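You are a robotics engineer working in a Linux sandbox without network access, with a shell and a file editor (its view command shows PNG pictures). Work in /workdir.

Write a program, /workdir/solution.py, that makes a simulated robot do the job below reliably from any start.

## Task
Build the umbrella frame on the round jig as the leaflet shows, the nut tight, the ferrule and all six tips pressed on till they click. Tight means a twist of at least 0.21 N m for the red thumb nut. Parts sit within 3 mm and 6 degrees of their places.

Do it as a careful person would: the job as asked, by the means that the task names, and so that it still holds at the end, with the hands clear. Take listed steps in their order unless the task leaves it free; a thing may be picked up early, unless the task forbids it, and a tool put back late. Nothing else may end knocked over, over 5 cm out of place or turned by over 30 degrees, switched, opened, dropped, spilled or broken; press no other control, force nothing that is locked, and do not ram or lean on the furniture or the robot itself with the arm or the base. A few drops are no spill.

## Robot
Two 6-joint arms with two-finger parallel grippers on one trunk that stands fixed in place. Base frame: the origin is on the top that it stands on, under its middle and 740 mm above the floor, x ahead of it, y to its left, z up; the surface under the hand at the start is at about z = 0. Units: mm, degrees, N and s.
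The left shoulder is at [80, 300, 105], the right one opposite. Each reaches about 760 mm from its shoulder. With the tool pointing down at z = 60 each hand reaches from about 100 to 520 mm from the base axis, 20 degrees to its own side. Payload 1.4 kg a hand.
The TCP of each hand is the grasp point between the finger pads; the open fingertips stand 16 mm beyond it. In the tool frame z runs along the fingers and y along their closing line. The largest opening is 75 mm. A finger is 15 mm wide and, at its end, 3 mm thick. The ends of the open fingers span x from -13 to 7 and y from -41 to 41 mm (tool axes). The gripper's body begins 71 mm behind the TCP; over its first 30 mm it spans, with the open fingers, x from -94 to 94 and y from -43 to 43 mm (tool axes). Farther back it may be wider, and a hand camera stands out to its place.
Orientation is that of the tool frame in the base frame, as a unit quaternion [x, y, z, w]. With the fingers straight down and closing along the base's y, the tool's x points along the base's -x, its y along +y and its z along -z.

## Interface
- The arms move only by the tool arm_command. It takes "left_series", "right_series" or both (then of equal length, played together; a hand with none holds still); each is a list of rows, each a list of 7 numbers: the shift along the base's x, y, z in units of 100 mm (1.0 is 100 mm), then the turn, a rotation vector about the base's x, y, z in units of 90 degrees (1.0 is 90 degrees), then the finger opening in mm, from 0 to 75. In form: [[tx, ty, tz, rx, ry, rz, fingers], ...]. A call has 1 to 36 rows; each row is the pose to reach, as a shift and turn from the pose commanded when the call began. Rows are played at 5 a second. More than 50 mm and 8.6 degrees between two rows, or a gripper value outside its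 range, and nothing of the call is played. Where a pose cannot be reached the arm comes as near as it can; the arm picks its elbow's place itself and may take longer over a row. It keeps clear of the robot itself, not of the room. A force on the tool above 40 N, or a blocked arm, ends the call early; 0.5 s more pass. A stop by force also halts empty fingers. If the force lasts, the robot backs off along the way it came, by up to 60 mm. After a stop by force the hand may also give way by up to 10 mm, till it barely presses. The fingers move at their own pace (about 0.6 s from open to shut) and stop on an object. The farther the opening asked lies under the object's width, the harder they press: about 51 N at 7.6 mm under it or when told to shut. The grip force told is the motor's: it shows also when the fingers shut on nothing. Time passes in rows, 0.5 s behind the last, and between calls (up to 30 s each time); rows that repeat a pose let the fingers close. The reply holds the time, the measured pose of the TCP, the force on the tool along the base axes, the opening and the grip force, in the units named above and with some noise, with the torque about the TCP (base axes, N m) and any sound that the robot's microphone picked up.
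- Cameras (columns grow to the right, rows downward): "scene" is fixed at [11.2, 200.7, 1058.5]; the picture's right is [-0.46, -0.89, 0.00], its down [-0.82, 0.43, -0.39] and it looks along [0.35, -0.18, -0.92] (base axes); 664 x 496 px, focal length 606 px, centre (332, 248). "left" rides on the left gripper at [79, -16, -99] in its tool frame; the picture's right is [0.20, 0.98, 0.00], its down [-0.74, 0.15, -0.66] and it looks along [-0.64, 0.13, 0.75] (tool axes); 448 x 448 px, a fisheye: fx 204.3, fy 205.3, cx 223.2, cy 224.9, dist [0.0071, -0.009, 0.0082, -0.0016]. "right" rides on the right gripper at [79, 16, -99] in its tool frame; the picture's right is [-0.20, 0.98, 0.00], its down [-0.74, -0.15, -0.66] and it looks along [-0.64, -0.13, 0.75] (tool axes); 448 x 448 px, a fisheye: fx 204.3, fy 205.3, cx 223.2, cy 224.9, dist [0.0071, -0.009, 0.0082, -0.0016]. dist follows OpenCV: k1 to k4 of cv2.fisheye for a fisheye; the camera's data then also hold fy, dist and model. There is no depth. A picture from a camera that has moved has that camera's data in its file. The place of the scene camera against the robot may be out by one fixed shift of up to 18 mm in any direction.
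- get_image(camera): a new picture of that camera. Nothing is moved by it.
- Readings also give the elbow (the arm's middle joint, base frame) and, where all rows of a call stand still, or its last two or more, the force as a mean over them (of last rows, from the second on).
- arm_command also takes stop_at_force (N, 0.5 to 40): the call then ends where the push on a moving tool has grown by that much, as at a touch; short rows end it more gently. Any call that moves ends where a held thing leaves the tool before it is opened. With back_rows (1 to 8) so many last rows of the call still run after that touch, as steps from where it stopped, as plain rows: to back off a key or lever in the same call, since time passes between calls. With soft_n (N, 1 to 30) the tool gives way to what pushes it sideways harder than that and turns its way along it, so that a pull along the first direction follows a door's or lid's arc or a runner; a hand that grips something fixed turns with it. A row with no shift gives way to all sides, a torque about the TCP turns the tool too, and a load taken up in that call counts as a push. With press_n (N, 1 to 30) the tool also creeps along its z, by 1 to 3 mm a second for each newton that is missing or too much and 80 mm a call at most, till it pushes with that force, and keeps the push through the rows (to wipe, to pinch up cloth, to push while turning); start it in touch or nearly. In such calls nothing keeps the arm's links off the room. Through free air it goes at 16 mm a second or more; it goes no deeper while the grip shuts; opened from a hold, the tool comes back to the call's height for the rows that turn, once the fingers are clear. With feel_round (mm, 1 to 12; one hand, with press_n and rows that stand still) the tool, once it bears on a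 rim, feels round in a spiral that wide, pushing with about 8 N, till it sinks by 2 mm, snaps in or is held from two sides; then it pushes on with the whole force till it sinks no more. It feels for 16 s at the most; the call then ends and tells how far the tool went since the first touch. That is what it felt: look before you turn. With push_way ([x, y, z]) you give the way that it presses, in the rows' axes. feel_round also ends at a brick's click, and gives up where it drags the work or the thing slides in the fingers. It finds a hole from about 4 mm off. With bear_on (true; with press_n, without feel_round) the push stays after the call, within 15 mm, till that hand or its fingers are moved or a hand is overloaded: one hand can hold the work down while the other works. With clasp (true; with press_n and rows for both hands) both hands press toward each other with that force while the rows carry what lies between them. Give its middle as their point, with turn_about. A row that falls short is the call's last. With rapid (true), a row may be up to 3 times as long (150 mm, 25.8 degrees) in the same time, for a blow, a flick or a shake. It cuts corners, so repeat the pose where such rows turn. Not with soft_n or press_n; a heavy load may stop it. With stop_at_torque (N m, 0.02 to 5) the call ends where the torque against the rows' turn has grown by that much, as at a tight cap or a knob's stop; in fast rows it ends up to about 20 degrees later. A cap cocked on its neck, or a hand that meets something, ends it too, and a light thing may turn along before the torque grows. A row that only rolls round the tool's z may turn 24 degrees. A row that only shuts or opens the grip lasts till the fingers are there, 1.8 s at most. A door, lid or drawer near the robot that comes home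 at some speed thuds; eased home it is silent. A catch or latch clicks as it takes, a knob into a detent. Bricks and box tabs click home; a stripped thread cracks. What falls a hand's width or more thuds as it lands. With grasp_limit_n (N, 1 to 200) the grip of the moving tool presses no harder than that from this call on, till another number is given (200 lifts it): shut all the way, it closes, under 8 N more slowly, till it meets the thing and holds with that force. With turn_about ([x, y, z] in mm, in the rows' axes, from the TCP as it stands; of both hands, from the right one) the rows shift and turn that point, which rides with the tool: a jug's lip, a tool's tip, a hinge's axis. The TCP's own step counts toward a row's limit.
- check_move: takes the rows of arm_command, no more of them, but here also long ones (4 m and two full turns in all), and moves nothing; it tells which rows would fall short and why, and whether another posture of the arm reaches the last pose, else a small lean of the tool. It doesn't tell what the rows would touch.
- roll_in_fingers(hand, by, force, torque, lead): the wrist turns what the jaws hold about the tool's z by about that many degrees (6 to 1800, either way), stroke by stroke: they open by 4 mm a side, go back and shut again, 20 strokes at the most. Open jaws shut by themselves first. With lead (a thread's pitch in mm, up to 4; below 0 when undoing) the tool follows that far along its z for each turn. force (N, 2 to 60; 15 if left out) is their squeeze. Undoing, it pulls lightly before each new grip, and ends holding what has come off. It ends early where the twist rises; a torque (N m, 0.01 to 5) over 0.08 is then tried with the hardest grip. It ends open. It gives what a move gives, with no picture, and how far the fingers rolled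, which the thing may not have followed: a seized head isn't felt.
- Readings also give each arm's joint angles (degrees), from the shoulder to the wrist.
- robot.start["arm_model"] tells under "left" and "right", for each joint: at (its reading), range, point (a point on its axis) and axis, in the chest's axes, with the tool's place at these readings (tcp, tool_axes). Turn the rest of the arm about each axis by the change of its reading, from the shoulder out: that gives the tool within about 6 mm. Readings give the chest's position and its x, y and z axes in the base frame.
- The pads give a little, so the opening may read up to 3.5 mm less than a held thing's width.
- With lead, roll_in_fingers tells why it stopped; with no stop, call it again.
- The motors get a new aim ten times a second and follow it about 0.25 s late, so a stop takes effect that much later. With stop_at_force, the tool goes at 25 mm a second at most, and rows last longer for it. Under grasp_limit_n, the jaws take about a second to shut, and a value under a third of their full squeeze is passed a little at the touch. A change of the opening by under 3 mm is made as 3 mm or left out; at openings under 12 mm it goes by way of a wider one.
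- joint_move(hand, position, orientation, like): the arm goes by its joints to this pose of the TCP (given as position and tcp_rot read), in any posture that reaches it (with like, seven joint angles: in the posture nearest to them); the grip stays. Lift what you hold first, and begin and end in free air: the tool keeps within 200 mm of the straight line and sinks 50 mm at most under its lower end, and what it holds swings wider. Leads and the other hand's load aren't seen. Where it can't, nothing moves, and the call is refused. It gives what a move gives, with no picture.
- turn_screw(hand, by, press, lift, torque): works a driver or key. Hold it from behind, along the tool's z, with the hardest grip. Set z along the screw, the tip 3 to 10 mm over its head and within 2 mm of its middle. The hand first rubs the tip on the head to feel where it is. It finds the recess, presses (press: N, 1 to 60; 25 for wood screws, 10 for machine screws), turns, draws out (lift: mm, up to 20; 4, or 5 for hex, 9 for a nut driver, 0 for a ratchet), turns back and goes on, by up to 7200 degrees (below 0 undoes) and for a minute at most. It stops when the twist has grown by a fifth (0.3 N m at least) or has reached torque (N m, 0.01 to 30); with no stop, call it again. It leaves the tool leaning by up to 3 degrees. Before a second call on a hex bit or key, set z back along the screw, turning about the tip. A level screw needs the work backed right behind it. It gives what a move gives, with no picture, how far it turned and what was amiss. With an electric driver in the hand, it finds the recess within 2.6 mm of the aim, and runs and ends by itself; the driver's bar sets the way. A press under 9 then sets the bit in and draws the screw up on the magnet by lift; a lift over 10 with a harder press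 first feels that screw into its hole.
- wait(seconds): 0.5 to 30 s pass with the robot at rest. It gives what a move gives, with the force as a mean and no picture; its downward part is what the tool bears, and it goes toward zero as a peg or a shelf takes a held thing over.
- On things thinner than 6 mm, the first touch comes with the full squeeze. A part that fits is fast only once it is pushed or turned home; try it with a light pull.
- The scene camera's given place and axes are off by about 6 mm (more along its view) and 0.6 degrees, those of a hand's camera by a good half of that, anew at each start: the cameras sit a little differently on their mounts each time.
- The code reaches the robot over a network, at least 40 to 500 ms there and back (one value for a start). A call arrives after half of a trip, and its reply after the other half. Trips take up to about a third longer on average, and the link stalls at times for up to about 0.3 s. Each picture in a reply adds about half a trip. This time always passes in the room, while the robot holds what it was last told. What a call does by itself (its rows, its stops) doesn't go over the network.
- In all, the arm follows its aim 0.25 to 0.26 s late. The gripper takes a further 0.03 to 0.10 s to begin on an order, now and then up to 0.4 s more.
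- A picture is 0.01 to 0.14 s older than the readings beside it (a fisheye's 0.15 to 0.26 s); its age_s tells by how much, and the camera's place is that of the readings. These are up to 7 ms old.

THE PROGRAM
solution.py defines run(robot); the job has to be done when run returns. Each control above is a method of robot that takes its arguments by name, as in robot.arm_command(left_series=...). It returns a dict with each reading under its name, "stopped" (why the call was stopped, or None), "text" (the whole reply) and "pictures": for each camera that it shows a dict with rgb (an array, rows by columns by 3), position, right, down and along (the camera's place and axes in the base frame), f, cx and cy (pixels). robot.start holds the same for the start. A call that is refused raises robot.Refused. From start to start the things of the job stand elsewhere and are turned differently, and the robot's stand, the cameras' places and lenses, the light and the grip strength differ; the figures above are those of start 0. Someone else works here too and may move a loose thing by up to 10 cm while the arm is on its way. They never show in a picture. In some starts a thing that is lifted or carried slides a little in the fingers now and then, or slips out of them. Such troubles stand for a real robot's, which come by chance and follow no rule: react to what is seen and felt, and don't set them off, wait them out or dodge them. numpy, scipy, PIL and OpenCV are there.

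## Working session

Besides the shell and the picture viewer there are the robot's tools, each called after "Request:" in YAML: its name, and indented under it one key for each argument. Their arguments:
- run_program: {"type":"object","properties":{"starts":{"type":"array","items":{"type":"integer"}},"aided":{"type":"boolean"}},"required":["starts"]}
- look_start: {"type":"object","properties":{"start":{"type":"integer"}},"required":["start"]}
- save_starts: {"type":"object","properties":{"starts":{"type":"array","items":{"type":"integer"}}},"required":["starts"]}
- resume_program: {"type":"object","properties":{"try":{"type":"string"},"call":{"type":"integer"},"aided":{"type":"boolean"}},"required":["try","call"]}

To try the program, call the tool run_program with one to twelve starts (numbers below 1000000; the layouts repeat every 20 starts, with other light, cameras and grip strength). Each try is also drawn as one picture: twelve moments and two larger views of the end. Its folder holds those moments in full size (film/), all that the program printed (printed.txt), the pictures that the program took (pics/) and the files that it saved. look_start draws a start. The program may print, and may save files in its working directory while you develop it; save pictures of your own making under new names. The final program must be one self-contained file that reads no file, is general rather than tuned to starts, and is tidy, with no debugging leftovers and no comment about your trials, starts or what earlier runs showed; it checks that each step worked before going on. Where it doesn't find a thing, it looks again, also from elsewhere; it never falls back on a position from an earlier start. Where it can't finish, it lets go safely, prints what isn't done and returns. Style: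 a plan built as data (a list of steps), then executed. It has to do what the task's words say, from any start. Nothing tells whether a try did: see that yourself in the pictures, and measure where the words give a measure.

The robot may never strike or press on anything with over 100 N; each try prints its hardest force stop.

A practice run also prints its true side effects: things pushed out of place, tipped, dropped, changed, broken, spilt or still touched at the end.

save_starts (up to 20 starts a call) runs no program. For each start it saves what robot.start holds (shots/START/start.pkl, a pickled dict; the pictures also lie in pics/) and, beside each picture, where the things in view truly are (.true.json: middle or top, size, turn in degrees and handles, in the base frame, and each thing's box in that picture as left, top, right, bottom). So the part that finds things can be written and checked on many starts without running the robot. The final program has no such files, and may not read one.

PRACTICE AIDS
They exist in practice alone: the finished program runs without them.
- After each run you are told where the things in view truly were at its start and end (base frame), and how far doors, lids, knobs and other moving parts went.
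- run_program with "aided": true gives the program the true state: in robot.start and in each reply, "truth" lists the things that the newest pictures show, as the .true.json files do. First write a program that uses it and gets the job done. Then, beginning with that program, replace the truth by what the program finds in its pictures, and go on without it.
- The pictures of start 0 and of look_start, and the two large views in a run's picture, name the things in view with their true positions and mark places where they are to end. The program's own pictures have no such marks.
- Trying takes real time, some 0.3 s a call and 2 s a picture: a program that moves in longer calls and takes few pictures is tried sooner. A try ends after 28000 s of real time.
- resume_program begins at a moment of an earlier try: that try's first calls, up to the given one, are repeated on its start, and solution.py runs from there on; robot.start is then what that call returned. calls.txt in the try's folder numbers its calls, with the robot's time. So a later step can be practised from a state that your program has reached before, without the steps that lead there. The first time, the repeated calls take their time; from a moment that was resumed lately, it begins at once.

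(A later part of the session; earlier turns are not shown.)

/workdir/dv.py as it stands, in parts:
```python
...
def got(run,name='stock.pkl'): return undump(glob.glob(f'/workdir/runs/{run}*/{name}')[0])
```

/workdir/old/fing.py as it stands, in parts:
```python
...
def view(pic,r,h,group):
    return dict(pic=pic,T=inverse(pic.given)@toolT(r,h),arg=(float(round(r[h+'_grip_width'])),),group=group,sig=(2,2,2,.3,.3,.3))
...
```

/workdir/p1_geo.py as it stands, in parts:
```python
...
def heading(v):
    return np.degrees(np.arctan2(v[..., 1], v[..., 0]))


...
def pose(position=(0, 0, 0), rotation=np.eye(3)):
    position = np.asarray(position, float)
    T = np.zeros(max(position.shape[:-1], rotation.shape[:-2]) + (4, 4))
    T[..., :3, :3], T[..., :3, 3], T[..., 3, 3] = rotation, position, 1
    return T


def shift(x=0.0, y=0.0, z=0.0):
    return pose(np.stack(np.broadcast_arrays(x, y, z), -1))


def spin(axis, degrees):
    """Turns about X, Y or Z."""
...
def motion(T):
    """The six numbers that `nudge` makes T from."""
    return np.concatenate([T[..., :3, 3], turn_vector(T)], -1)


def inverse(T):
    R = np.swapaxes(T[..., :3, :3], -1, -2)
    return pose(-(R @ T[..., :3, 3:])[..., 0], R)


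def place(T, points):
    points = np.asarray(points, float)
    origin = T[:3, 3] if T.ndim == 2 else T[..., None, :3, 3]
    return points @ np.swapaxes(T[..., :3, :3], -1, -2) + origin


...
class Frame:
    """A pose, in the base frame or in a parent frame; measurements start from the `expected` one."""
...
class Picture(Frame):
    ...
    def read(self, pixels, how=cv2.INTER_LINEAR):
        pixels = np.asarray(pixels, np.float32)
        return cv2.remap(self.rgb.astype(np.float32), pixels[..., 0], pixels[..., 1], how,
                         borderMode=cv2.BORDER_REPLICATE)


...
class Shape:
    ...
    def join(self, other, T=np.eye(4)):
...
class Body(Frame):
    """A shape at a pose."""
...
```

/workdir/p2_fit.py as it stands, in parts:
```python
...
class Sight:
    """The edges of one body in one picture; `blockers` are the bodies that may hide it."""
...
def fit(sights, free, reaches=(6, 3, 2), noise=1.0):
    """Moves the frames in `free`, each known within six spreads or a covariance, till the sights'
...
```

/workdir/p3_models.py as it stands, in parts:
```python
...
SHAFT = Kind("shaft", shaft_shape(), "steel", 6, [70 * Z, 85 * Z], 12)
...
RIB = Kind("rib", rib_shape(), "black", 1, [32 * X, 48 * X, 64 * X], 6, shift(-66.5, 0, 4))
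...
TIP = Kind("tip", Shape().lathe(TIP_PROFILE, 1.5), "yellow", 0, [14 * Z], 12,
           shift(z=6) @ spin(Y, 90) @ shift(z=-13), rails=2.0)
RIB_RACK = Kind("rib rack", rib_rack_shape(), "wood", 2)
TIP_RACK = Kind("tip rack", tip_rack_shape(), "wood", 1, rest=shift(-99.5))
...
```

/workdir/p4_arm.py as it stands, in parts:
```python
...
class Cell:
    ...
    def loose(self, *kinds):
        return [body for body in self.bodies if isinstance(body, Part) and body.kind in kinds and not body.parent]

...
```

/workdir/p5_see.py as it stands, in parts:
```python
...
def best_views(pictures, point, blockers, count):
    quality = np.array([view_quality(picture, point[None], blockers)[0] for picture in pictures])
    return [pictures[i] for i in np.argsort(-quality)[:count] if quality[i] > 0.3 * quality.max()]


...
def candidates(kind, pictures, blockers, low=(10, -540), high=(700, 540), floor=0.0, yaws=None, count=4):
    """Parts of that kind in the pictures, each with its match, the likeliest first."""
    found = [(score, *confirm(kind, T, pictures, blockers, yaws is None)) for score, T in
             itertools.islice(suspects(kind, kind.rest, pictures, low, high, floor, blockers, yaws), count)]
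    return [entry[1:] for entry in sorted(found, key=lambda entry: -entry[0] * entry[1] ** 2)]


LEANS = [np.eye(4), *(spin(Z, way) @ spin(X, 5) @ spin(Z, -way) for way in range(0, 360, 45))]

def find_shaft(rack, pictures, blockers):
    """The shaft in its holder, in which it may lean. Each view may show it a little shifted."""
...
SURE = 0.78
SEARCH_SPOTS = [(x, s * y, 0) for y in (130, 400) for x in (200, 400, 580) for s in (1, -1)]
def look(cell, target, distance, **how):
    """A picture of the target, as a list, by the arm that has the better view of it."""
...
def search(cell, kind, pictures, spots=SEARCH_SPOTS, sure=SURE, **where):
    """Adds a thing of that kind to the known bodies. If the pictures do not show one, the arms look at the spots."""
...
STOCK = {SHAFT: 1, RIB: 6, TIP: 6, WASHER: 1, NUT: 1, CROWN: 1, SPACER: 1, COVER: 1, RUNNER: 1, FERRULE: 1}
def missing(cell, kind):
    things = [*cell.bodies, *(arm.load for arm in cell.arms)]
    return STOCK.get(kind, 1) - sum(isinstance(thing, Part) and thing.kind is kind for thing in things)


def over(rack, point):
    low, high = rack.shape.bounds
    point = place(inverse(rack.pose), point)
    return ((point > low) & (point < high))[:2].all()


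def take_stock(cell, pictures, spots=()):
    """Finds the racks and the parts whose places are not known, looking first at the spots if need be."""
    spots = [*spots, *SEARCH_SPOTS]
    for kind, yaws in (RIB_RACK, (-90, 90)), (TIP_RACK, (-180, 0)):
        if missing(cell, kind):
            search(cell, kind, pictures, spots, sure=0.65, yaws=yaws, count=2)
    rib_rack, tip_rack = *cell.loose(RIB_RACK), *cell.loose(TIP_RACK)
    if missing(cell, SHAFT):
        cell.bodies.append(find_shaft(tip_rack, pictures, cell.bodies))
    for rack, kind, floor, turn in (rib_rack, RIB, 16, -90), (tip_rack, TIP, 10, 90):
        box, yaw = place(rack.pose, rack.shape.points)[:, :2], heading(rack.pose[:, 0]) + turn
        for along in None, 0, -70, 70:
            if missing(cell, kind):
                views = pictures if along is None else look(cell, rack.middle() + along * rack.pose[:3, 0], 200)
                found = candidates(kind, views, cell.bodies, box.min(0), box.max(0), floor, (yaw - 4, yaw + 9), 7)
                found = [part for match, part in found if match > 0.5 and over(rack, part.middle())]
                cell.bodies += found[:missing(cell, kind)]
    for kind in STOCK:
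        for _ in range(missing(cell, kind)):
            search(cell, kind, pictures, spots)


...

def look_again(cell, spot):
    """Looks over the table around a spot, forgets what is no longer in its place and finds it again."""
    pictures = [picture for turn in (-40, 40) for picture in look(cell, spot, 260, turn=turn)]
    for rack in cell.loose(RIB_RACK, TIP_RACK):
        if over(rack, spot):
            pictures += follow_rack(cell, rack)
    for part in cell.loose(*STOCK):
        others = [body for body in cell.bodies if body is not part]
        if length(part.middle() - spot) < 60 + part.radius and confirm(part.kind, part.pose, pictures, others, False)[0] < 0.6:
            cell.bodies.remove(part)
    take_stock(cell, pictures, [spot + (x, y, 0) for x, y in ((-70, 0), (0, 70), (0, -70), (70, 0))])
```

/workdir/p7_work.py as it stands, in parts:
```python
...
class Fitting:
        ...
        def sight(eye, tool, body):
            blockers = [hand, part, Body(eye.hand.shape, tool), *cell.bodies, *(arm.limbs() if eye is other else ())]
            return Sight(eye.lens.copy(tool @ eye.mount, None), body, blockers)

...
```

```bash
cd /workdir && cp p5_see.py old/p5_058.py && cp p7_work.py old/p7_058.py && python3 - <<'E'
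s=open('p5_see.py').read()
a=s.index('def take_stock'); b=s.index('def look_again')
s=s[:a]+'''def search_rack(cell, rack, kind, pictures, floor, turn):
    """Adds the missing parts that lie on a rack to the known bodies: those that lie as usual, and then any others."""
    box, yaw = place(rack.pose, rack.shape.points)[:, :2], heading(rack.pose[:, 0]) + turn
    usual, closer = (yaw - 4, yaw + 9), []
    for along, yaws in (None, usual), (0, usual), (-70, usual), (70, usual), (None, None):
        if missing(cell, kind):
            views = closer or pictures if along is None else look(cell, rack.middle() + along * rack.pose[:3, 0], 200)
            closer = closer if along is None else closer + views
            found = candidates(kind, views, cell.bodies, box.min(0), box.max(0), floor, yaws, 7)
            found = [part for match, part in found if match > (0.5 if yaws else SURE) and over(rack, part.middle())]
            cell.bodies += found[:missing(cell, kind)]


def take_stock(cell, pictures, spots=()):
    """Finds the racks and the parts whose places are not known, looking first at the spots if need be."""
    spots = [*spots, *SEARCH_SPOTS]
    for kind, yaws in (RIB_RACK, (-90, 90)), (TIP_RACK, (-180, 0)):
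        if missing(cell, kind):
            rack = search(cell, kind, pictures, spots, sure=0.65, yaws=yaws, count=2)
            rack.pose = place_rack(rack, [rack.pose], pictures, cell.bodies)
    rib_rack, tip_rack = *cell.loose(RIB_RACK), *cell.loose(TIP_RACK)
    if missing(cell, SHAFT):
        cell.bodies.append(find_shaft(tip_rack, pictures, cell.bodies))
    search_rack(cell, rib_rack, RIB, pictures, 16, -90)
    search_rack(cell, tip_rack, TIP, pictures, 10, 90)
    for kind in STOCK:
        for _ in range(missing(cell, kind)):
            search(cell, kind, pictures, spots)


def follow_rack(cell, rack, pictures):
    """Measures a rack anew, as it may have been pushed, and forgets what lay on it."""
    middle, yaw = rack.middle()[:2], heading(rack.pose[:, 0])
    for part in cell.loose(rack.kind, *STOCK):
        if over(rack, part.middle()):
            cell.bodies.remove(part)
    found = candidates(rack.kind, pictures, cell.bodies, middle - 110, middle + 110, yaws=(yaw - 40, yaw + 40), count=2)
    rack.pose = place_rack(rack, [rack.pose, *(moved.pose for _, moved in found)], pictures, cell.bodies)
    cell.bodies.append(rack)


'''+s[b:]
s=s.replace('''            pictures += follow_rack(cell, rack)
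''','''            pictures += look(cell, rack.middle(), 250)
            follow_rack(cell, rack, pictures)
''')
s=s.replace('''LEANS = [np.eye(4)''','''def place_rack(rack, guesses, pictures, bodies):
    """A rack's long edges match wherever it lies along them, so each guess is moved along till most edges are found.
    The first guess stands unless another pose does clearly better."""
    blockers = [body for body in bodies if body is not rack]
    views, tries = best_views(pictures, rack.middle(), blockers, 3), []
    for guess, along in itertools.product(guesses, sorted(range(-108, 109, 9), key=abs)):
        start = Frame(guess @ shift(along))
        start.pose = start.pose @ shift(z=0)
        sights = [Sight(view, Body(rack.shape, np.eye(4), start), [*view.robot, *blockers]) for view in views]
        fit(sights, {start: (4, 4, 0.01, 0.01, 0.01, 2), **{sight.body: (1.5, 1.5, 0.7, 0.2, 0.2, 0.3) for sight in sights}},
            (6, 4, 2, 2))
        tries.append((sum(len(sight.points) * (sight.match - 0.4) for sight in sights), start.pose))
    place_rack.tries=tries #dev
    score, T = max(tries, key=lambda entry: entry[0])
    return T if score > max(1.08 * tries[0][0], 20) else tries[0][1]


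LEANS = [np.eye(4)''').replace("        start.pose = start.pose @ shift(z=0)\n","")
open('p5_see.py','w').write(s)
E
cat > q54.py <<'E'
from dv import *
for run in '059_start139','059_start131','059_start119','059_start99':
    cell=got(run,'lookround.pkl')['cell']; c0=got(run,'lookround.pkl')['calls']
    PP=[p for p in got(run,'pics.pkl') if p.call>c0]
    for kind,kinds in (RIB_RACK,(RIB,)),(TIP_RACK,(TIP,SHAFT)):
        rack,=cell.loose(kind); others=[b for b in cell.bodies if getattr(b,'kind',None) not in (kind,*kinds)]
        P=PP[:3] if kind is RIB_RACK else PP[-3:]
        t=time.time(); T0=rack.pose
        T=place_rack(rack,[rack.pose],P,others)
        tr=sorted((round(motion(inverse(T0)@x)[0]),round(s)) for s,x in place_rack.tries)
        print(run,kind.name,motion(inverse(T0)@T).round(1)[[0,1,5]],' '.join('%d:%d'%e for e in tr),'%.1fs'%(time.time()-t))
        res=[]
        for D in shift(40),shift(-70,10),shift(0,60),shift(50,-50)@spin(Z,10),shift(-15,12)@spin(Z,-4):
            c=got(run,'lookround.pkl')['cell']; r,=c.loose(kind)
            for b in c.loose(*kinds): c.bodies.remove(b)
            r.pose=pose(r.middle())@D@pose(-r.middle())@r.pose
            follow_rack(c,r,P); res.append(motion(inverse(T0)@r.pose).round()[[0,1,5]])
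        print('    moved:',*res)
E
cat dv.py | head -20; python3 q54.py
```

```text
"""loads all modules and the dev tail into one namespace"""
import os,re,sys,glob
os.environ['OMP_NUM_THREADS']='1'
from dev import save,crop,draw,rms,truth,plot,Fake
for _f in sorted(glob.glob('/workdir/p[0-9]_*.py'))+['/workdir/tdev.py']:
    exec(compile(re.sub(r'(?m)^from p\d\w* import \*$','',open(_f).read()),_f,'exec'),globals())
cv2.setNumThreads(1)
def got(run,name='stock.pkl'): return undump(glob.glob(f'/workdir/runs/{run}*/{name}')[0])
059_start139 rib rack [0.3 0.6 0.3] -106:58 -93:72 -93:72 -82:74 -82:75 -54:119 -53:121 -44:111 -41:116 -27:117 -14:167 -10:166 0:220 1:221 18:160 27:148 32:112 49:74 58:86 61:92 69:80 75:52 97:34 98:33 107:20 1.1s
    moved: [0. 1. 0.] [0. 0. 0.] [0. 1. 0.] [0. 1. 0.] [0. 1. 0.]
059_start139 tip rack [ 0.3  0.3 -0. ] -109:8 -94:33 -92:31 -81:35 -75:27 -60:43 -52:65 -46:74 -39:69 -26:109 -18:116 -6:150 0:241 1:209 20:122 27:125 35:120 43:108 54:110 64:98 74:99 79:98 90:75 100:72 106:85 1.1s
    moved: [0. 0. 0.] [0. 0. 0.] [0. 0. 0.] [0. 0. 0.] [0. 0. 0.]
059_start131 rib rack [-1.9  1.4  0.4] -109:79 -98:107 -90:101 -89:99 -73:90 -59:140 -57:135 -49:136 -32:140 -20:163 -19:162 -9:162 -2:211 11:161 19:145 26:115 36:107 51:101 52:109 59:100 70:74 81:48 93:106 100:76 103:66 1.1s
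    moved: [-2.  2.  0.] [-2.  1.  0.] [-2.  2.  0.] [-2.  1.  0.] [-2.  2.  0.]
059_start131 tip rack [-0.4  1.1  0.1] -111:3 -101:17 -88:26 -80:22 -78:21 -61:48 -53:66 -45:68 -35:66 -28:82 -17:107 -9:129 0:190 0:192 17:91 30:83 39:90 43:93 54:62 60:66 71:77 78:41 92:33 100:55 110:24 1.0s
    moved: [0. 1. 0.] [-0.  1.  0.] [-0.  1.  0.] [0. 1. 0.] [0. 1. 0.]
059_start119 rib rack [2.3 0.8 0.4] -109:10 -91:59 -88:52 -85:66 -77:41 -56:74 -51:100 -46:101 -36:100 -26:133 -12:153 -10:158 2:216 3:214 21:175 29:156 31:154 40:115 57:100 62:108 71:81 77:50 95:44 99:36 104:57 1.1s
    moved: [2. 1. 0.] [2. 1. 0.] [2. 1. 0.] [2. 2. 0.] [2. 1. 0.]
059_start119 tip rack [ 1.1  0.3 -0.4] -112:8 -93:20 -90:22 -80:30 -76:29 -59:58 -54:84 -45:70 -41:62 -26:92 -18:113 -8:138 1:222 2:223 21:116 27:118 37:98 43:127 56:96 64:78 69:86 78:85 89:66 100:69 105:75 1.1s
    moved: [ 1.  0. -0.] [ 1.  0. -0.] [ 1.  0. -0.] [ 1.  0. -0.] [ 1.  0. -0.]
059_start99 rib rack [ 1.8 -0.3  0.3] -108:51 -96:94 -91:97 -85:71 -76:64 -56:123 -56:123 -47:114 -44:93 -28:129 -16:163 -8:148 2:194 7:168 17:135 21:136 36:89 51:87 55:92 60:93 72:48 79:22 94:39 98:41 104:10 1.0s
    moved: [ 2. -0.  0.] [ 2. -0.  0.] [ 2. -0.  0.] [ 2. -0.  0.] [ 2. -0.  0.]
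059_start99 tip rack [-0.8 -0.4  0.3] -112:12 -94:30 -93:27 -82:33 -76:29 -62:44 -55:59 -47:73 -34:82 -26:107 -17:107 -2:203 -1:224 10:110 19:113 27:109 33:117 43:108 54:98 63:82 73:87 78:79 90:74 100:66 106:65 1.0s
    moved: [-1. -0.  0.] [-1. -0.  0.] [-1. -0.  0.] [-1. -0.  0.] [-1. -0.  0.]
```

```bash
cd /workdir && ls && wc -l p*.py && cat rb.sh && cat t12.py && grep -n "def post_witness" -A60 p7_work.py
```

```text
all20.sh
build.sh
c1.pkl
c1.py
c2.py
d1.py
d2.py
dev.py
dv.py
ed.py
ex.py
f1.py
f2.py
final.py
g1.py
g2.py
g3.py
g4.py
k1.py
k2.py
k3.py
kin.py
l1.py
l2.py
l3.py
m1.py
m2.py
m3.py
montage.py
old
p1_geo.py
p2_fit.py
p3_models.py
p4_arm.py
p5_see.py
p6_plan.py
p7_work.py
pics
q1.py
q10.py
q11.py
q12.py
q13.py
q14.py
q15.py
q16.py
q17.py
q18.py
q19.py
q2.py
q20.py
q21.py
q22.py
q23.py
q24.py
q25.py
q26.py
q27.py
q28.py
q29.py
q3.py
q30.py
q31.py
q32.py
q33.py
q34.py
q35.py
q36.py
q37.py
q38.py
q39.py
q4.py
q40.py
q41.py
q42.py
q43.py
q44.py
q45.py
q46.py
q47.py
q48.py
q49.py
q5.py
q50.py
q51.py
q52.py
q53.py
q54.py
q6.py
q7.py
q8.py
q9.py
rb.sh
runs
s1.py
shots
show.py
sim.py
sim2.py
solution.py
start0
t10.py
t11.py
t12.py
t2.py
t3.py
t4.py
t5.py
t6.py
t7.py
t8.py
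t9.py
tdev.py
tlog.py
v
v1.py
v2.py
v3.py
v4.py
   352 p1_geo.py
   135 p2_fit.py
   161 p3_models.py
   423 p4_arm.py
   473 p5_see.py
   183 p6_plan.py
   749 p7_work.py
  2476 total
#!/bin/bash
# [STOP=n] [TRIES=n] rb.sh [state.pkl] : dev build, for resuming if a state is given
if [ -n "$1" ]; then R="'$(ls /workdir/runs/$1)'"; else R=None; fi
echo "RESUME=$R; STOP=${STOP:-None}" > /tmp/res.py
ALARM=${ALARM:-1500} ./build.sh p[0-9]_*.py tdev.py /tmp/res.py ${TAIL:-t7.py} && python3 -c "import solution"
def trouble(cell,step,e): say('SETBACK',step.name,CALLS[0],e)
def finished(cell,step): pass
def show(cell,kinds,ref=None):
    out=[]
    for b in cell.loose(*kinds):
        m=b.middle(); out.append((b.kind,m,heading(b.axis() if b.kind in (RIB,TIP) else b.pose[:,0])))
        if ref:
            r=min((e for e in ref if e[0] is b.kind),key=lambda e:length(e[1]-m)); say('   ',b.kind.name,(m-r[1]).round(1),'%.1f'%wrap(out[-1][2]-r[2]),'z %.1f'%m[2])
    return out
def run(robot):
    begin(robot); cell=Cell(robot)
    try:
        PLAN[0].run(cell); cell.pictures=[]
        dump('lookround.pkl',dict(cell=cell,calls=CALLS[0]))
        for rack,kinds in ((RIB_RACK,(RIB_RACK,RIB)),(TIP_RACK,(TIP_RACK,TIP,SHAFT))):
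            ref=show(cell,kinds); c=CALLS[0]
            try: look_again(cell,cell.loose(kinds[1])[0].middle())
            except Setback as e: say('SETBACK',e)
            say(rack.name,'calls',c,CALLS[0]); show(cell,kinds,ref)
        stand_clear(cell)
    finally: dump('pics.pkl',PICS)
287:    def post_witness(self):
288-        """Brings the other hand's camera to where it best adds to what the hand's own camera will show."""
289-        cell, arm, step = self.cell, self.arm, self.step
290-        other = cell.other(arm)
291-        far, near = (arm.backward(self.tool(distance)) for distance in (step.mouth, 0))
292-        pushing = near + arm.strain(near, self.seat()[:3, 3], -step.force * self.way()) * np.array([[0], [0.7], [1.4]])
293-        arm.claims = [far, *pushing]
294-        hand = Body(arm.hand.shape, self.tool(step.mouth + 4))
295-        part = Part(self.part.kind, hand.pose @ self.part.pose)
296-
297-        def sight(eye, tool, body):
298-            blockers = [hand, part, Body(eye.hand.shape, tool), *cell.bodies, *(arm.limbs() if eye is other else ())]
299-            return Sight(eye.lens.copy(tool @ eye.mount, None), body, blockers)
300-
301-        def doubt(tool):
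302-            """What would stay unknown of both parts' places; a view counts less if it has little of the jig to go by."""
303-            spread = sum(np.trace(np.linalg.inv(known[body] + sight(other, tool, body).information())) for body in known)
304-            return spread * (1 + 2 * np.exp(-sight(other, tool, cell.jig).select({}) / 60))
305-
306-        known = {body: sight(arm, hand.pose, body).information() + np.eye(3) for body in (part, self.base)}
307-        postures = (q for q in clear_ones(cell, other, side_views(other, place(self.seat(), step.mouth * Z)), 12)
308-                    if all(length(q - bad) > 30 for bad in other.shunned))
309-        doubts = [(doubt(other.forward(q)), k, q) for k, q in enumerate(itertools.islice(postures, 80))]
310-        arm.claims = []
311-        if doubts:
312-            say('  witness',len(doubts),'%.2f -> %.2f'%(np.trace(np.linalg.inv(known[part]))**.5,min(doubts)[0]**.5),min(doubts)[1],min(doubts)[2].round(),((other.forward(min(doubts)[2])@other.mount)[:3,3]-place(self.seat(),step.mouth*Z)).round())
313-            other.travel(min(doubts)[2])
314-            self.witness = other
315-
316-    def line_up(self, aside=(0, 0)):
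317-        for _ in range(3):
318-            self.arm.settle(self.tool(self.step.mouth + 4, aside), self.way(), 1.5)
319-            self.watch()
320-            miss = length(self.offset()[:2] - aside)
321-            if miss < 2:
322-                break
323-        if miss > 0.7:
324-            self.arm.settle(self.tool(self.step.mouth + 4, aside), self.way(), 0.7)
325-
326-    def come_near(self):
327-        arm, step = self.arm, self.step
328-        arm.travel(arm.backward(self.tool(step.clear + 22)))
329-        self.post_witness()
330-        arm.retreat = [arm.aim()]
331-        arm.approach(self.tool(step.clear + 14), self.way())
332-        say('  first tilt %.0f'%angle_between(arm.aim()[:3,2],-Z),arm.goal.round())
333-        self.watch()
334-        if step.clear > step.mouth:
335-            arm.approach(self.tool(step.clear + 5), self.way())
336-            self.advance(step.clear - step.mouth - 8, 6)
337-
338-    def entries(self, depth=4.0):
339-        """Leads the part into the mouth time after time, and yields whenever it has gone in that deep."""
340-        for aside in [(0, 0)] * 4 + [(1, 0), (-1, 0), (0, 1), (0, -1)]:
341-            self.line_up(aside)
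342-            self.advance(self.offset()[2] - self.step.mouth + 8)
343-            say('  enter',(self.offset()-[0,0,self.step.mouth,0,0,0]).round(1),self.arm.reading('ft_force'),self.cell.sounds)
344-            self.watch()
345-            if self.offset()[2] < self.step.mouth - depth:
346-                yield
347-        raise Setback(f"the {self.part.kind.name} does not go on")
```

```bash
cd /workdir && cat p4_arm.py
```

```text
from p3_models import *


# ---------------------------------------------------------------- the arms' geometry

JOINT_RANGES = np.array([[-148, 173], [-88, 118], [20, 175], [-88, 88], [2, 178], [-118, 118]], float)
PARKED = np.array([-15, -15, 85, 80, 90, 0.0])
DETOUR = np.array([0.45, 1.4, 1.5, 1.4, 0.8, 0.9])
STIFFNESS = np.array([80, 80, 80, 10, 10, 10]) * 1000 * np.radians(1)  # N mm per degree
UPPER_ARM, FOREARM = 264.0, np.hypot(245, 60)
TOOL_IN_WRIST = shift(-44, 0, -166.3) @ spin(Y, 180)


def links(side, q):
    """The frames of the six joints and of the tool; side is 1 for the right arm, -1 for the left."""
    q = np.moveaxis(q, -1, 0)
    steps = [shift(60, -300 * side, 105) @ spin(Z, side * q[0]), shift(20) @ spin(Y, q[1]),
             shift(z=UPPER_ARM) @ spin(Y, q[2] - 90), shift(245, 0, 60) @ spin(Y, q[3] - 90),
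             shift(z=-74) @ spin(X, side * (90 - q[4])), spin(Z, -side * q[5]), TOOL_IN_WRIST]
    return list(itertools.accumulate(steps, np.matmul))


def forward(side, q):
    return links(side, q)[-1]


def backward(side, T):
    """Joint angles for tool poses; NaN out of reach."""
    wrist = T @ inverse(TOOL_IN_WRIST)
    d = wrist[..., :3, 3] - [60, -300 * side, 105]
    azimuth = heading(d)
    M = spin(Z, -azimuth) @ wrist
    lean = np.degrees(np.arcsin(np.clip(-M[..., 1, 2], -1, 1)))
    pitch = np.arctan2(M[..., 0, 2], M[..., 2, 2])
    roll = heading((spin(X, -lean) @ spin(Y, -np.degrees(pitch)) @ M)[..., 0])
    out, up = length(d[..., :2]) - 20 + 74 * np.sin(pitch), d[..., 2] + 74 * np.cos(pitch)
    span = np.hypot(out, up)
    with np.errstate(invalid="ignore"):
        upper = np.arctan2(out, up) - np.arccos((UPPER_ARM ** 2 + span ** 2 - FOREARM ** 2) / (2 * UPPER_ARM * span))
    fore = np.arctan2(60, 245) - np.arctan2(up - UPPER_ARM * np.cos(upper), out - UPPER_ARM * np.sin(upper))
    return np.stack([side * azimuth, np.degrees(upper), wrap(np.degrees(fore - upper) + 90),
                     wrap(np.degrees(pitch - fore) + 90), 90 - side * lean, -side * roll], -1)


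def slack(q):
    """Degrees to the nearest joint's end; the wrist coming near the first joint's axis counts as one."""
    upper, fore, pitch = np.moveaxis(np.radians(np.cumsum(q[..., 1:4], -1) - [0, 90, 180]), -1, 0)
    out = 20 + UPPER_ARM * np.sin(upper) + 245 * np.cos(fore) + 60 * np.sin(fore) - 74 * np.sin(pitch)
    ends = np.minimum(q - JOINT_RANGES[:, 0], JOINT_RANGES[:, 1] - q).min(-1)
    return np.nan_to_num(np.minimum(ends, (out - 45) / 2.5), nan=-99)


def error_terms(side, q):
    """What the true joint angles differ from their readings by: offsets, sag and play under the hand's weight."""
    frames = links(side, q)
    weight = frames[-1] @ [-40, 0, -95, 1]
    lever = np.stack([(np.cross((weight - frame[..., 3])[..., :3], -Z) * (frame[..., :3, :3] @ axis)).sum(-1)
                      for frame, axis in zip(frames, (Z, Y, Y, Y, -side * X, -side * Z))], -1)[..., None]
    one = np.broadcast_to(np.eye(6), q.shape + (6,))
    return np.concatenate([one, (one * lever / 200)[..., 1:5], (one * np.tanh(lever / 5))[..., 3:]], -1)


ERROR_GUESS = np.array([0, 0, 0, 0, 0, 0, 0.2, 0.3, 0.4, 0.4, 0.2, 0.2, 0.2])
ERROR_SPREAD = np.array([1, 1, 1.5, 2.5, 2.5, 2.5, 0.3, 0.3, 0.4, 0.4, 0.15, 0.15, 0.15])
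TRUNK_GUESS, TRUNK_SPREAD = np.array([0, -0.9]), np.array([0.4, 0.7])


def trunk_pose(tilts):
    """The trunk's lean about the chest."""
    return shift(z=105) @ spin(X, tilts[0]) @ spin(Y, tilts[1]) @ shift(z=-105)


LIMBS = {1: Shape().rod((0, 0, 0), (0, 0, 300), 46), 2: Shape().rod((-30, 0, 50), (280, 0, 50), 42),
         6: Shape().rod((-44, 0, -85), (-44, 0, -200), 36)}


def pose_spread(mm, degrees):
    return np.repeat([mm, degrees], 3).astype(float)


# ---------------------------------------------------------------- one arm

class Arm:
    """One arm. Poses and joint angles are the true ones, as far as the calibration tells them."""

    def __init__(self, cell, name):
        self.cell, self.name, self.side = cell, name, 1 if name == "right" else -1
        self.errors = ERROR_GUESS.copy()
        self.mount = self.seen_mount = inverse(self.read_pose()) @ camera_pose(cell.readings["pictures"][name])
        self.opening, self.load = 75.0, None
        self.hand, self.bias, self.onward, self.claims = None, np.eye(4), np.ones(6), []
        self.retreat, self.carry, self.shunned = [], None, []
        self.lens = Picture(cell.readings["pictures"][name], np.eye(4))
        self.restart()
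        self.sense()

    def links(self, q):
        return [self.cell.trunk @ T for T in links(self.side, q)]

    def forward(self, q):
        return self.cell.trunk @ forward(self.side, q)

    def backward(self, T):
        return backward(self.side, inverse(self.cell.trunk) @ T)

    def slack(self, q):
        return slack(q - self.errors[:6])

    def reading(self, key):
        return self.cell.readings[f"{self.name}_{key}"]

    def strain(self, q, point, force):
        """How far past q the soft joints have to be aimed for the hand to exert that force at that point."""
        held = inverse(self.forward(q)) @ np.append(point, 1)
        levers = (self.forward(q[..., None, :] + 0.01 * np.eye(6)) @ held[..., None, :, None])[..., :3, 0] - point
        return levers @ force / np.radians(0.01) / STIFFNESS

    def strength(self, q, point, way):
        """The greatest push along the way that the arm can give in these postures."""
        forces = np.arange(2, 37.0, 2)
        strain = forces[:, None] * self.strain(q, point, way)[..., None, :]
        lag = self.forward(q[..., None, :] + strain) - self.forward(q[..., None, :])
        fine = (abs(strain).max(-1) < 13.5) & (length(lag[..., :3, 3]) < 95) & (self.slack(q[..., None, :] + strain) > 2)
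        return 2.0 * np.cumprod(fine, -1).sum(-1)

    def read_pose(self):
        return pose(self.reading("position"), Rotation.from_quat(self.reading("tcp_rot")).as_matrix())

    def read_joints(self):
        q = backward(self.side, self.read_pose())
        return q if slack(q) > 0 else np.delete(self.reading("joint angles"), 2)

    def true_joints(self, q):
        return q + error_terms(self.side, q) @ self.errors

    def motor_joints(self, q):
        """The readings at which the joints truly have these angles."""
        guess = q
        for _ in range(8):
            guess = guess + 0.8 * (q - self.true_joints(guess))
        return guess

    def joints(self):
        return self.true_joints(self.read_joints())

    @property
    def width(self):
        return float(np.clip(self.reading("grip_width"), 0, 75))

    @property
    def shoulder(self):
        return np.array([60, -300 * self.side, 105.0])

    def restart(self):
        """Takes the pose that the arm has as the one that it aims at."""
        self.commanded, self.goal = self.read_pose(), self.joints()

    def sense(self):
        """Renews the hand's frame from the readings; `bias` is how far it was seen to be off since it last moved."""
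        self.hand = Body(hand_shape(round(self.width)), self.forward(self.joints()) @ self.bias)
        if self.load:
            self.load.parent = self.hand

    def aim(self):
        return self.forward(self.goal)

    def play(self, path, **options):
        """Plays joint rows. Returns why the arm did not go all the way, or None."""
        self.bias = np.eye(4)
        for first in range(0, len(path), 36):
            q = path[first:first + 36]
            poses = forward(self.side, self.motor_joints(q))
            rows = np.c_[(poses - self.commanded)[:, :3, 3] / 100, turn_vector(poses @ inverse(self.commanded)) / 90,
                         np.full(len(q), self.opening)]
            reply = self.cell.call("arm_command", **{f"{self.name}_series": rows.tolist()}, **options)
            self.sense()
            short = next((str(v) for k, v in reply.items() if k.startswith(self.name) and "out of reach" in k), None)
            if reply["stopped"]:
                self.restart()
                return reply["stopped"]
            if short:
                self.note_shortfall(short, [self.commanded, *poses])
                return short
            self.commanded, self.goal = poses[-1], q[-1]
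        return None

    def note_shortfall(self, report, poses):
        """Works out from the robot's report at which pose between two rows the arm is now aimed."""
        told = re.search(r"row (\d+):.*short by ([\d.]+) mm", report)
        row, lack = (int(told[1]), float(told[2])) if told else (1, np.inf)
        before, wanted = poses[row - 1:row + 1]
        self.commanded = blend(before, wanted, [max(0, 1 - lack / (length((wanted - before)[:3, 3]) + 0.01))])[0]
        self.goal = self.true_joints(backward(self.side, self.commanded))
        if not told or self.slack(self.goal) < -5:
            self.restart()

    def rows_through(self, stations, mm=35.0, degrees=7.5, start=None):
        """Rows along straight lines in joint space from the present goal, each row short enough."""
        rows, q = [], self.goal if start is None else start
        for station in stations:
            fine = q + (station - q) * np.linspace(0, 1, 41)[:, None]
            T = self.forward(fine)
            steps = motion(inverse(T[:-1]) @ T[1:])
            cost = np.r_[0, np.cumsum(np.maximum.reduce([length(steps[:, :3]) / mm, length(steps[:, 3:]) / degrees,
                                                         abs(np.diff(fine, axis=0)).max(1) / 10]) + 1e-9)]
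            shares = np.interp(np.linspace(0, cost[-1], int(cost[-1]) + 2)[1:], cost, np.linspace(0, 1, 41))
            rows.append(q + (station - q) * shares[:, None])
            q = station
        return np.concatenate(rows)

    def rows_along(self, poses, mm=15.0, degrees=7.5, partly=False):
        """Rows along straight lines of the tool from the present goal; if `partly`, as far as the arm reaches."""
        rows, T = [], self.aim()
        for target in poses:
            step = motion(inverse(T) @ target)
            count = int(max(length(step[:3]) / mm, length(step[3:]) / degrees)) + 1
            rows.append(self.backward(blend(T, target, np.arange(1, count + 1) / count)))
            T = target
        rows = np.concatenate(rows)
        in_reach = np.minimum.accumulate(self.slack(rows)) > -1
        if not in_reach[0 if partly else -1]:
            raise Setback(f"the {self.name} arm cannot reach along its way")
        return rows[in_reach]

    def move(self, rows):
        """A move through free air."""
        trouble = self.play(np.r_[rows, rows[-1:]])
        if trouble:
            raise Setback(f"the {self.name} arm was stopped: {trouble}")

    def glide(self, *poses, mm=15.0):
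        self.move(self.rows_along(poses, mm))

    def approach(self, T, way):
        """Comes to a pose in free air from the side that `way` points to. Each joint arrives turning as
        it will go on to, so friction holds it back by the same angle each time, and that lag is allowed for."""
        line = self.backward(pose(np.linspace(9, 0, 5)[:, None] * way) @ T)
        q = line[-1]
        if self.slack(line).min() < 0:
            raise Setback(f"the {self.name} arm cannot reach along its way")
        advance = (T - self.forward(q + np.eye(6)))[:, :3, 3] @ way
        self.onward = np.sign(q - line[2] + 0.04 * advance + 0.12 * self.onward)
        first = np.where(self.onward * (q - line[0]) < DETOUR, q - self.onward * DETOUR, line[0])
        self.move(np.r_[self.rows_along([self.forward(first)]), [first], line[1:]])
        self.restart()

    def settle(self, T, way, within):
        """Approaches a pose till the hand is that near to it, across the way."""
        for _ in range(4):
            self.approach(T, way)
            miss = (self.hand.pose - T)[:3, 3]
            if length(miss - 0.7 * (miss @ way) * way) < within:
                return

    def withdraw(self):
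        """Goes back into free air by the poses noted on the way in."""
        poses, self.retreat = self.retreat, []
        if poses:
            self.move(self.rows_along(poses, 10, partly=True))

    def holds(self, kind):
        return self.width > max(kind.width - 4.5, 2)

    def travel(self, q):
        """Goes to these joint angles by a clear way."""
        self.move(self.rows_through(self.cell.route(self, q)))

    def grip(self, opening):
        self.opening = float(np.clip(opening, 0, 75))
        self.play(np.repeat([self.goal], 3, 0))

    def picture(self):
        data = self.cell.call("get_image", camera=self.name)["pictures"][self.name]
        self.sense()
        picture = Picture(data, self.mount, self.hand)
        picture.arm, picture.joints, picture.tints = self, self.read_joints(), None
        other = self.cell.other(self)
        picture.robot = [self.hand, other.hand, self.cell.stand, *self.limbs(), *other.limbs()]
        return picture

    def limbs(self):
        frames = self.links(self.joints())
        return [Body(shape, frames[k]) for k, shape in LIMBS.items()]

    def balls(self, frames, opening, load):
        """Centres and radii of balls that fill the hand, what it holds and the arm."""
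        hand = hand_balls(self.side, round(opening))
        hand = hand if load is None else np.r_[hand, load]
        parts = [(frames[6], hand), (frames[4], np.array([(0, 0, 0, 36), (40, 0, 0, 36), (0, 0, 74, 40.0)])),
                 (frames[2], np.array([(x, 0, 50, 42.0) for x in range(0, 240, 45)])),
                 (frames[1], np.array([(0, 0, z, 46.0) for z in range(60, 300, 50)]))]
        return (np.concatenate([place(T, balls[:, :3]) for T, balls in parts], 1),
                np.concatenate([balls[:, 3] for _, balls in parts]), len(hand))

    def load_balls(self):
        return place_balls(self.load.pose, self.load.kind.balls) if self.load else None

    def room(self, postures=None):
        """Balls that fill the room that the arm takes up now and in the postures that it claims."""
        q = np.array(postures or [self.goal, *self.claims])
        centres, radii, _ = self.balls(self.links(q), self.opening, None if postures else self.load_balls())
        keep = coarse(radii)
        return np.c_[centres[:, keep].reshape(-1, 3), np.tile(radii[keep], len(q))]


# ---------------------------------------------------------------- the robot among its things

class Cell:
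    """The robot and what is known of the things around it."""

    ROOMY = 20.0

    def __init__(self, robot):
        self.robot, self.readings = robot, robot.start
        self.sounds, self.trunk = [], trunk_pose(TRUNK_GUESS)
        self.left, self.right = self.arms = Arm(self, "left"), Arm(self, "right")
        stand = Shape().tube(56, 0, 60).tube(50, 60, 115).rod((0, 0, 110), (-250, 0, 700), 30)
        reserve = Shape()
        for arm in self.arms:
            foot = pose(arm.shoulder * [1, 1, 0])
            stand.join(Shape().solid(corners((-55, 55), (-115, 115), (0, 7))).tube(50, 0, 140), foot)
            reserve.join(Shape().solid(corners((-40, 40), (-115, 115), (0, 55))).tube(68, 0, 170), foot)
        self.stand, self.reserve = Body(stand, np.eye(4)), Body(reserve, np.eye(4))
        self.bodies, self.pictures, self.unseen, self.jig, self.focus = [], [], [], None, None
        self.placed, self.done = {}, set()

    def call(self, control, **arguments):
        try:
            reply = getattr(self.robot, control)(**arguments)
        except self.robot.Refused as refusal:
            raise Setback(f"{control} was refused: {refusal}") from refusal
        if "left_position" in reply:
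            self.readings = reply
        self.sounds += [str(reply["heard"])] if reply.get("heard") else []
        return reply

    def other(self, arm):
        return self.left if arm is self.right else self.right

    def loose(self, *kinds):
        return [body for body in self.bodies if isinstance(body, Part) and body.kind in kinds and not body.parent]

    def gaps(self, arm, q, opening, load=None, bodies=None):
        """For each row of joint angles, the least gaps to anything else: that of the fingertips with their
        `load` (balls in the tool frame), and that of the rest of the arm. With `bodies`, it is for a later
        scene: those bodies, and the other arm parked."""
        frames = arm.links(q)
        centres, radii, in_hand = arm.balls(frames, opening, load)
        gaps = centres[..., 2] - radii
        points, sizes = centres.reshape(-1, 3), np.tile(radii, len(q))
        low, high = points.min(0) - 70, points.max(0) + 70
        for body in [self.stand, self.reserve, *self.unseen, *(self.bodies if bodies is None else bodies)]:
            T = body.world()
            box = place(T, corners(*zip(*body.shape.bounds)))
            if (box.max(0) > low).all() and (box.min(0) < high).all():
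                near = np.flatnonzero(points[:, 2] - sizes < box[:, 2].max() + self.ROOMY)
                near = near[abs(points[near, 0] - box[:, 0].mean()) - sizes[near] < np.ptp(box[:, 0]) / 2 + self.ROOMY]
                if body in (self.stand, self.reserve):
                    near = near[near % len(radii) < len(radii) - 5]
                gap = body.shape.distance(place(inverse(T), points[near]), sizes[near], self.ROOMY)
                gaps.flat[near] = np.minimum(gaps.flat[near], gap)
        big = np.flatnonzero(radii > 12.5)
        others = self.other(arm).room() if bodies is None else self.other(arm).room([PARKED])
        others = others[(abs(others[:, :3] - (low + high) / 2) < (high - low) / 2 + 80).all(1)]
        own = coarse(radii)
        to_other = length(centres[:, own, None] - others[:, :3]) - radii[own, None] - others[:, 3] - 36
        hand = big[big < in_hand]
        to_self = length(centres[:, hand, None] - centres[:, None, -11:-1]) - radii[hand, None] - radii[-11:-1]
        to_self[:, :3, 3:6] = self.ROOMY
        rest = np.minimum.reduce([gaps[:, radii > 7.5].min(1), to_other.min((1, 2), initial=99), to_self.min((1, 2))])
        return np.minimum([gaps[:, radii <= 7.5].min(1), rest], self.ROOMY)

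    def clearance(self, arm, q, opening, load=None):
        return self.gaps(arm, q, opening, load).min(0)

    def route(self, arm, goal):
        """Joint stations of a clear way to the goal."""
        start, load = arm.goal, arm.load_balls()
        ends = np.array([start, goal])
        end_gaps, end_points = self.clearance(arm, ends, arm.opening, load), arm.forward(ends)[:, :3, 3]

        def clear(way, gap):
            q = arm.rows_through(way[1:], 12, 4, way[0])
            near_ends = end_gaps + gap / 120 * length(arm.forward(q)[:, None, :3, 3] - end_points) - 1.5
            return (arm.slack(q).min() >= min(3, arm.slack(ends).min())
                    and (self.clearance(arm, q, arm.opening, load) >= np.minimum(near_ends.min(1), gap)).all())

        lifts = np.array([(0, -a, -b, 0, 0, 0) for a, b in [(0, 0), (10, 0), (20, 0), (35, 0), (10, 20), (25, -15), (50, -10)]])
        ways = sorted(([start, start + a, goal + b, goal] for a in lifts for b in lifts),
                      key=lambda way: length(np.diff(way, axis=0)).sum())
        way = (next((way for way in ways if clear(way, 17)), None)
               or grow_way(start, goal, lambda *leg: clear(leg, 14)) or grow_way(start, goal, lambda *leg: clear(leg, 6)))
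        if not way:
            raise Setback(f"no clear way for the {arm.name} arm")
        return [q for before, q in zip(way, way[1:]) if abs(q - before).max() > 1e-6] or [goal]


def grow_way(start, goal, clear):
    """Grows trees of clear legs from both ends till they meet. Returns the stations, or None."""
    random, trees = np.random.default_rng(0), ([[start]], [[goal]])
    for k in range(700):
        mine, other = trees[k % 2], trees[1 - k % 2]
        target = start + (goal - start) * random.uniform(size=6) + random.normal([0, -15, 0, 0, 0, 0], 30)
        branch = min(mine, key=lambda branch: length(branch[-1] - target))
        q = branch[-1] + unit(target - branch[-1]) * random.uniform(5, 35)
        if clear(branch[-1], q):
            mine.append([*branch, q])
            rest = min(other, key=lambda branch: length(branch[-1] - q))
            if clear(q, rest[-1]):
                stations = (mine[-1] + rest[::-1])[::1 - 2 * (k % 2)]
                way = stations[:1]
                for here, after in zip(stations[1:], stations[2:]):
                    way += [] if clear(way[-1], after) else [here]
                return way + [goal]
    return None


def coarse(radii):
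    return np.flatnonzero((radii > 12.5) | (np.arange(len(radii)) % 7 == 0))


def place_balls(T, balls):
    return np.c_[place(T, balls[:, :3]), balls[:, 3]]
```

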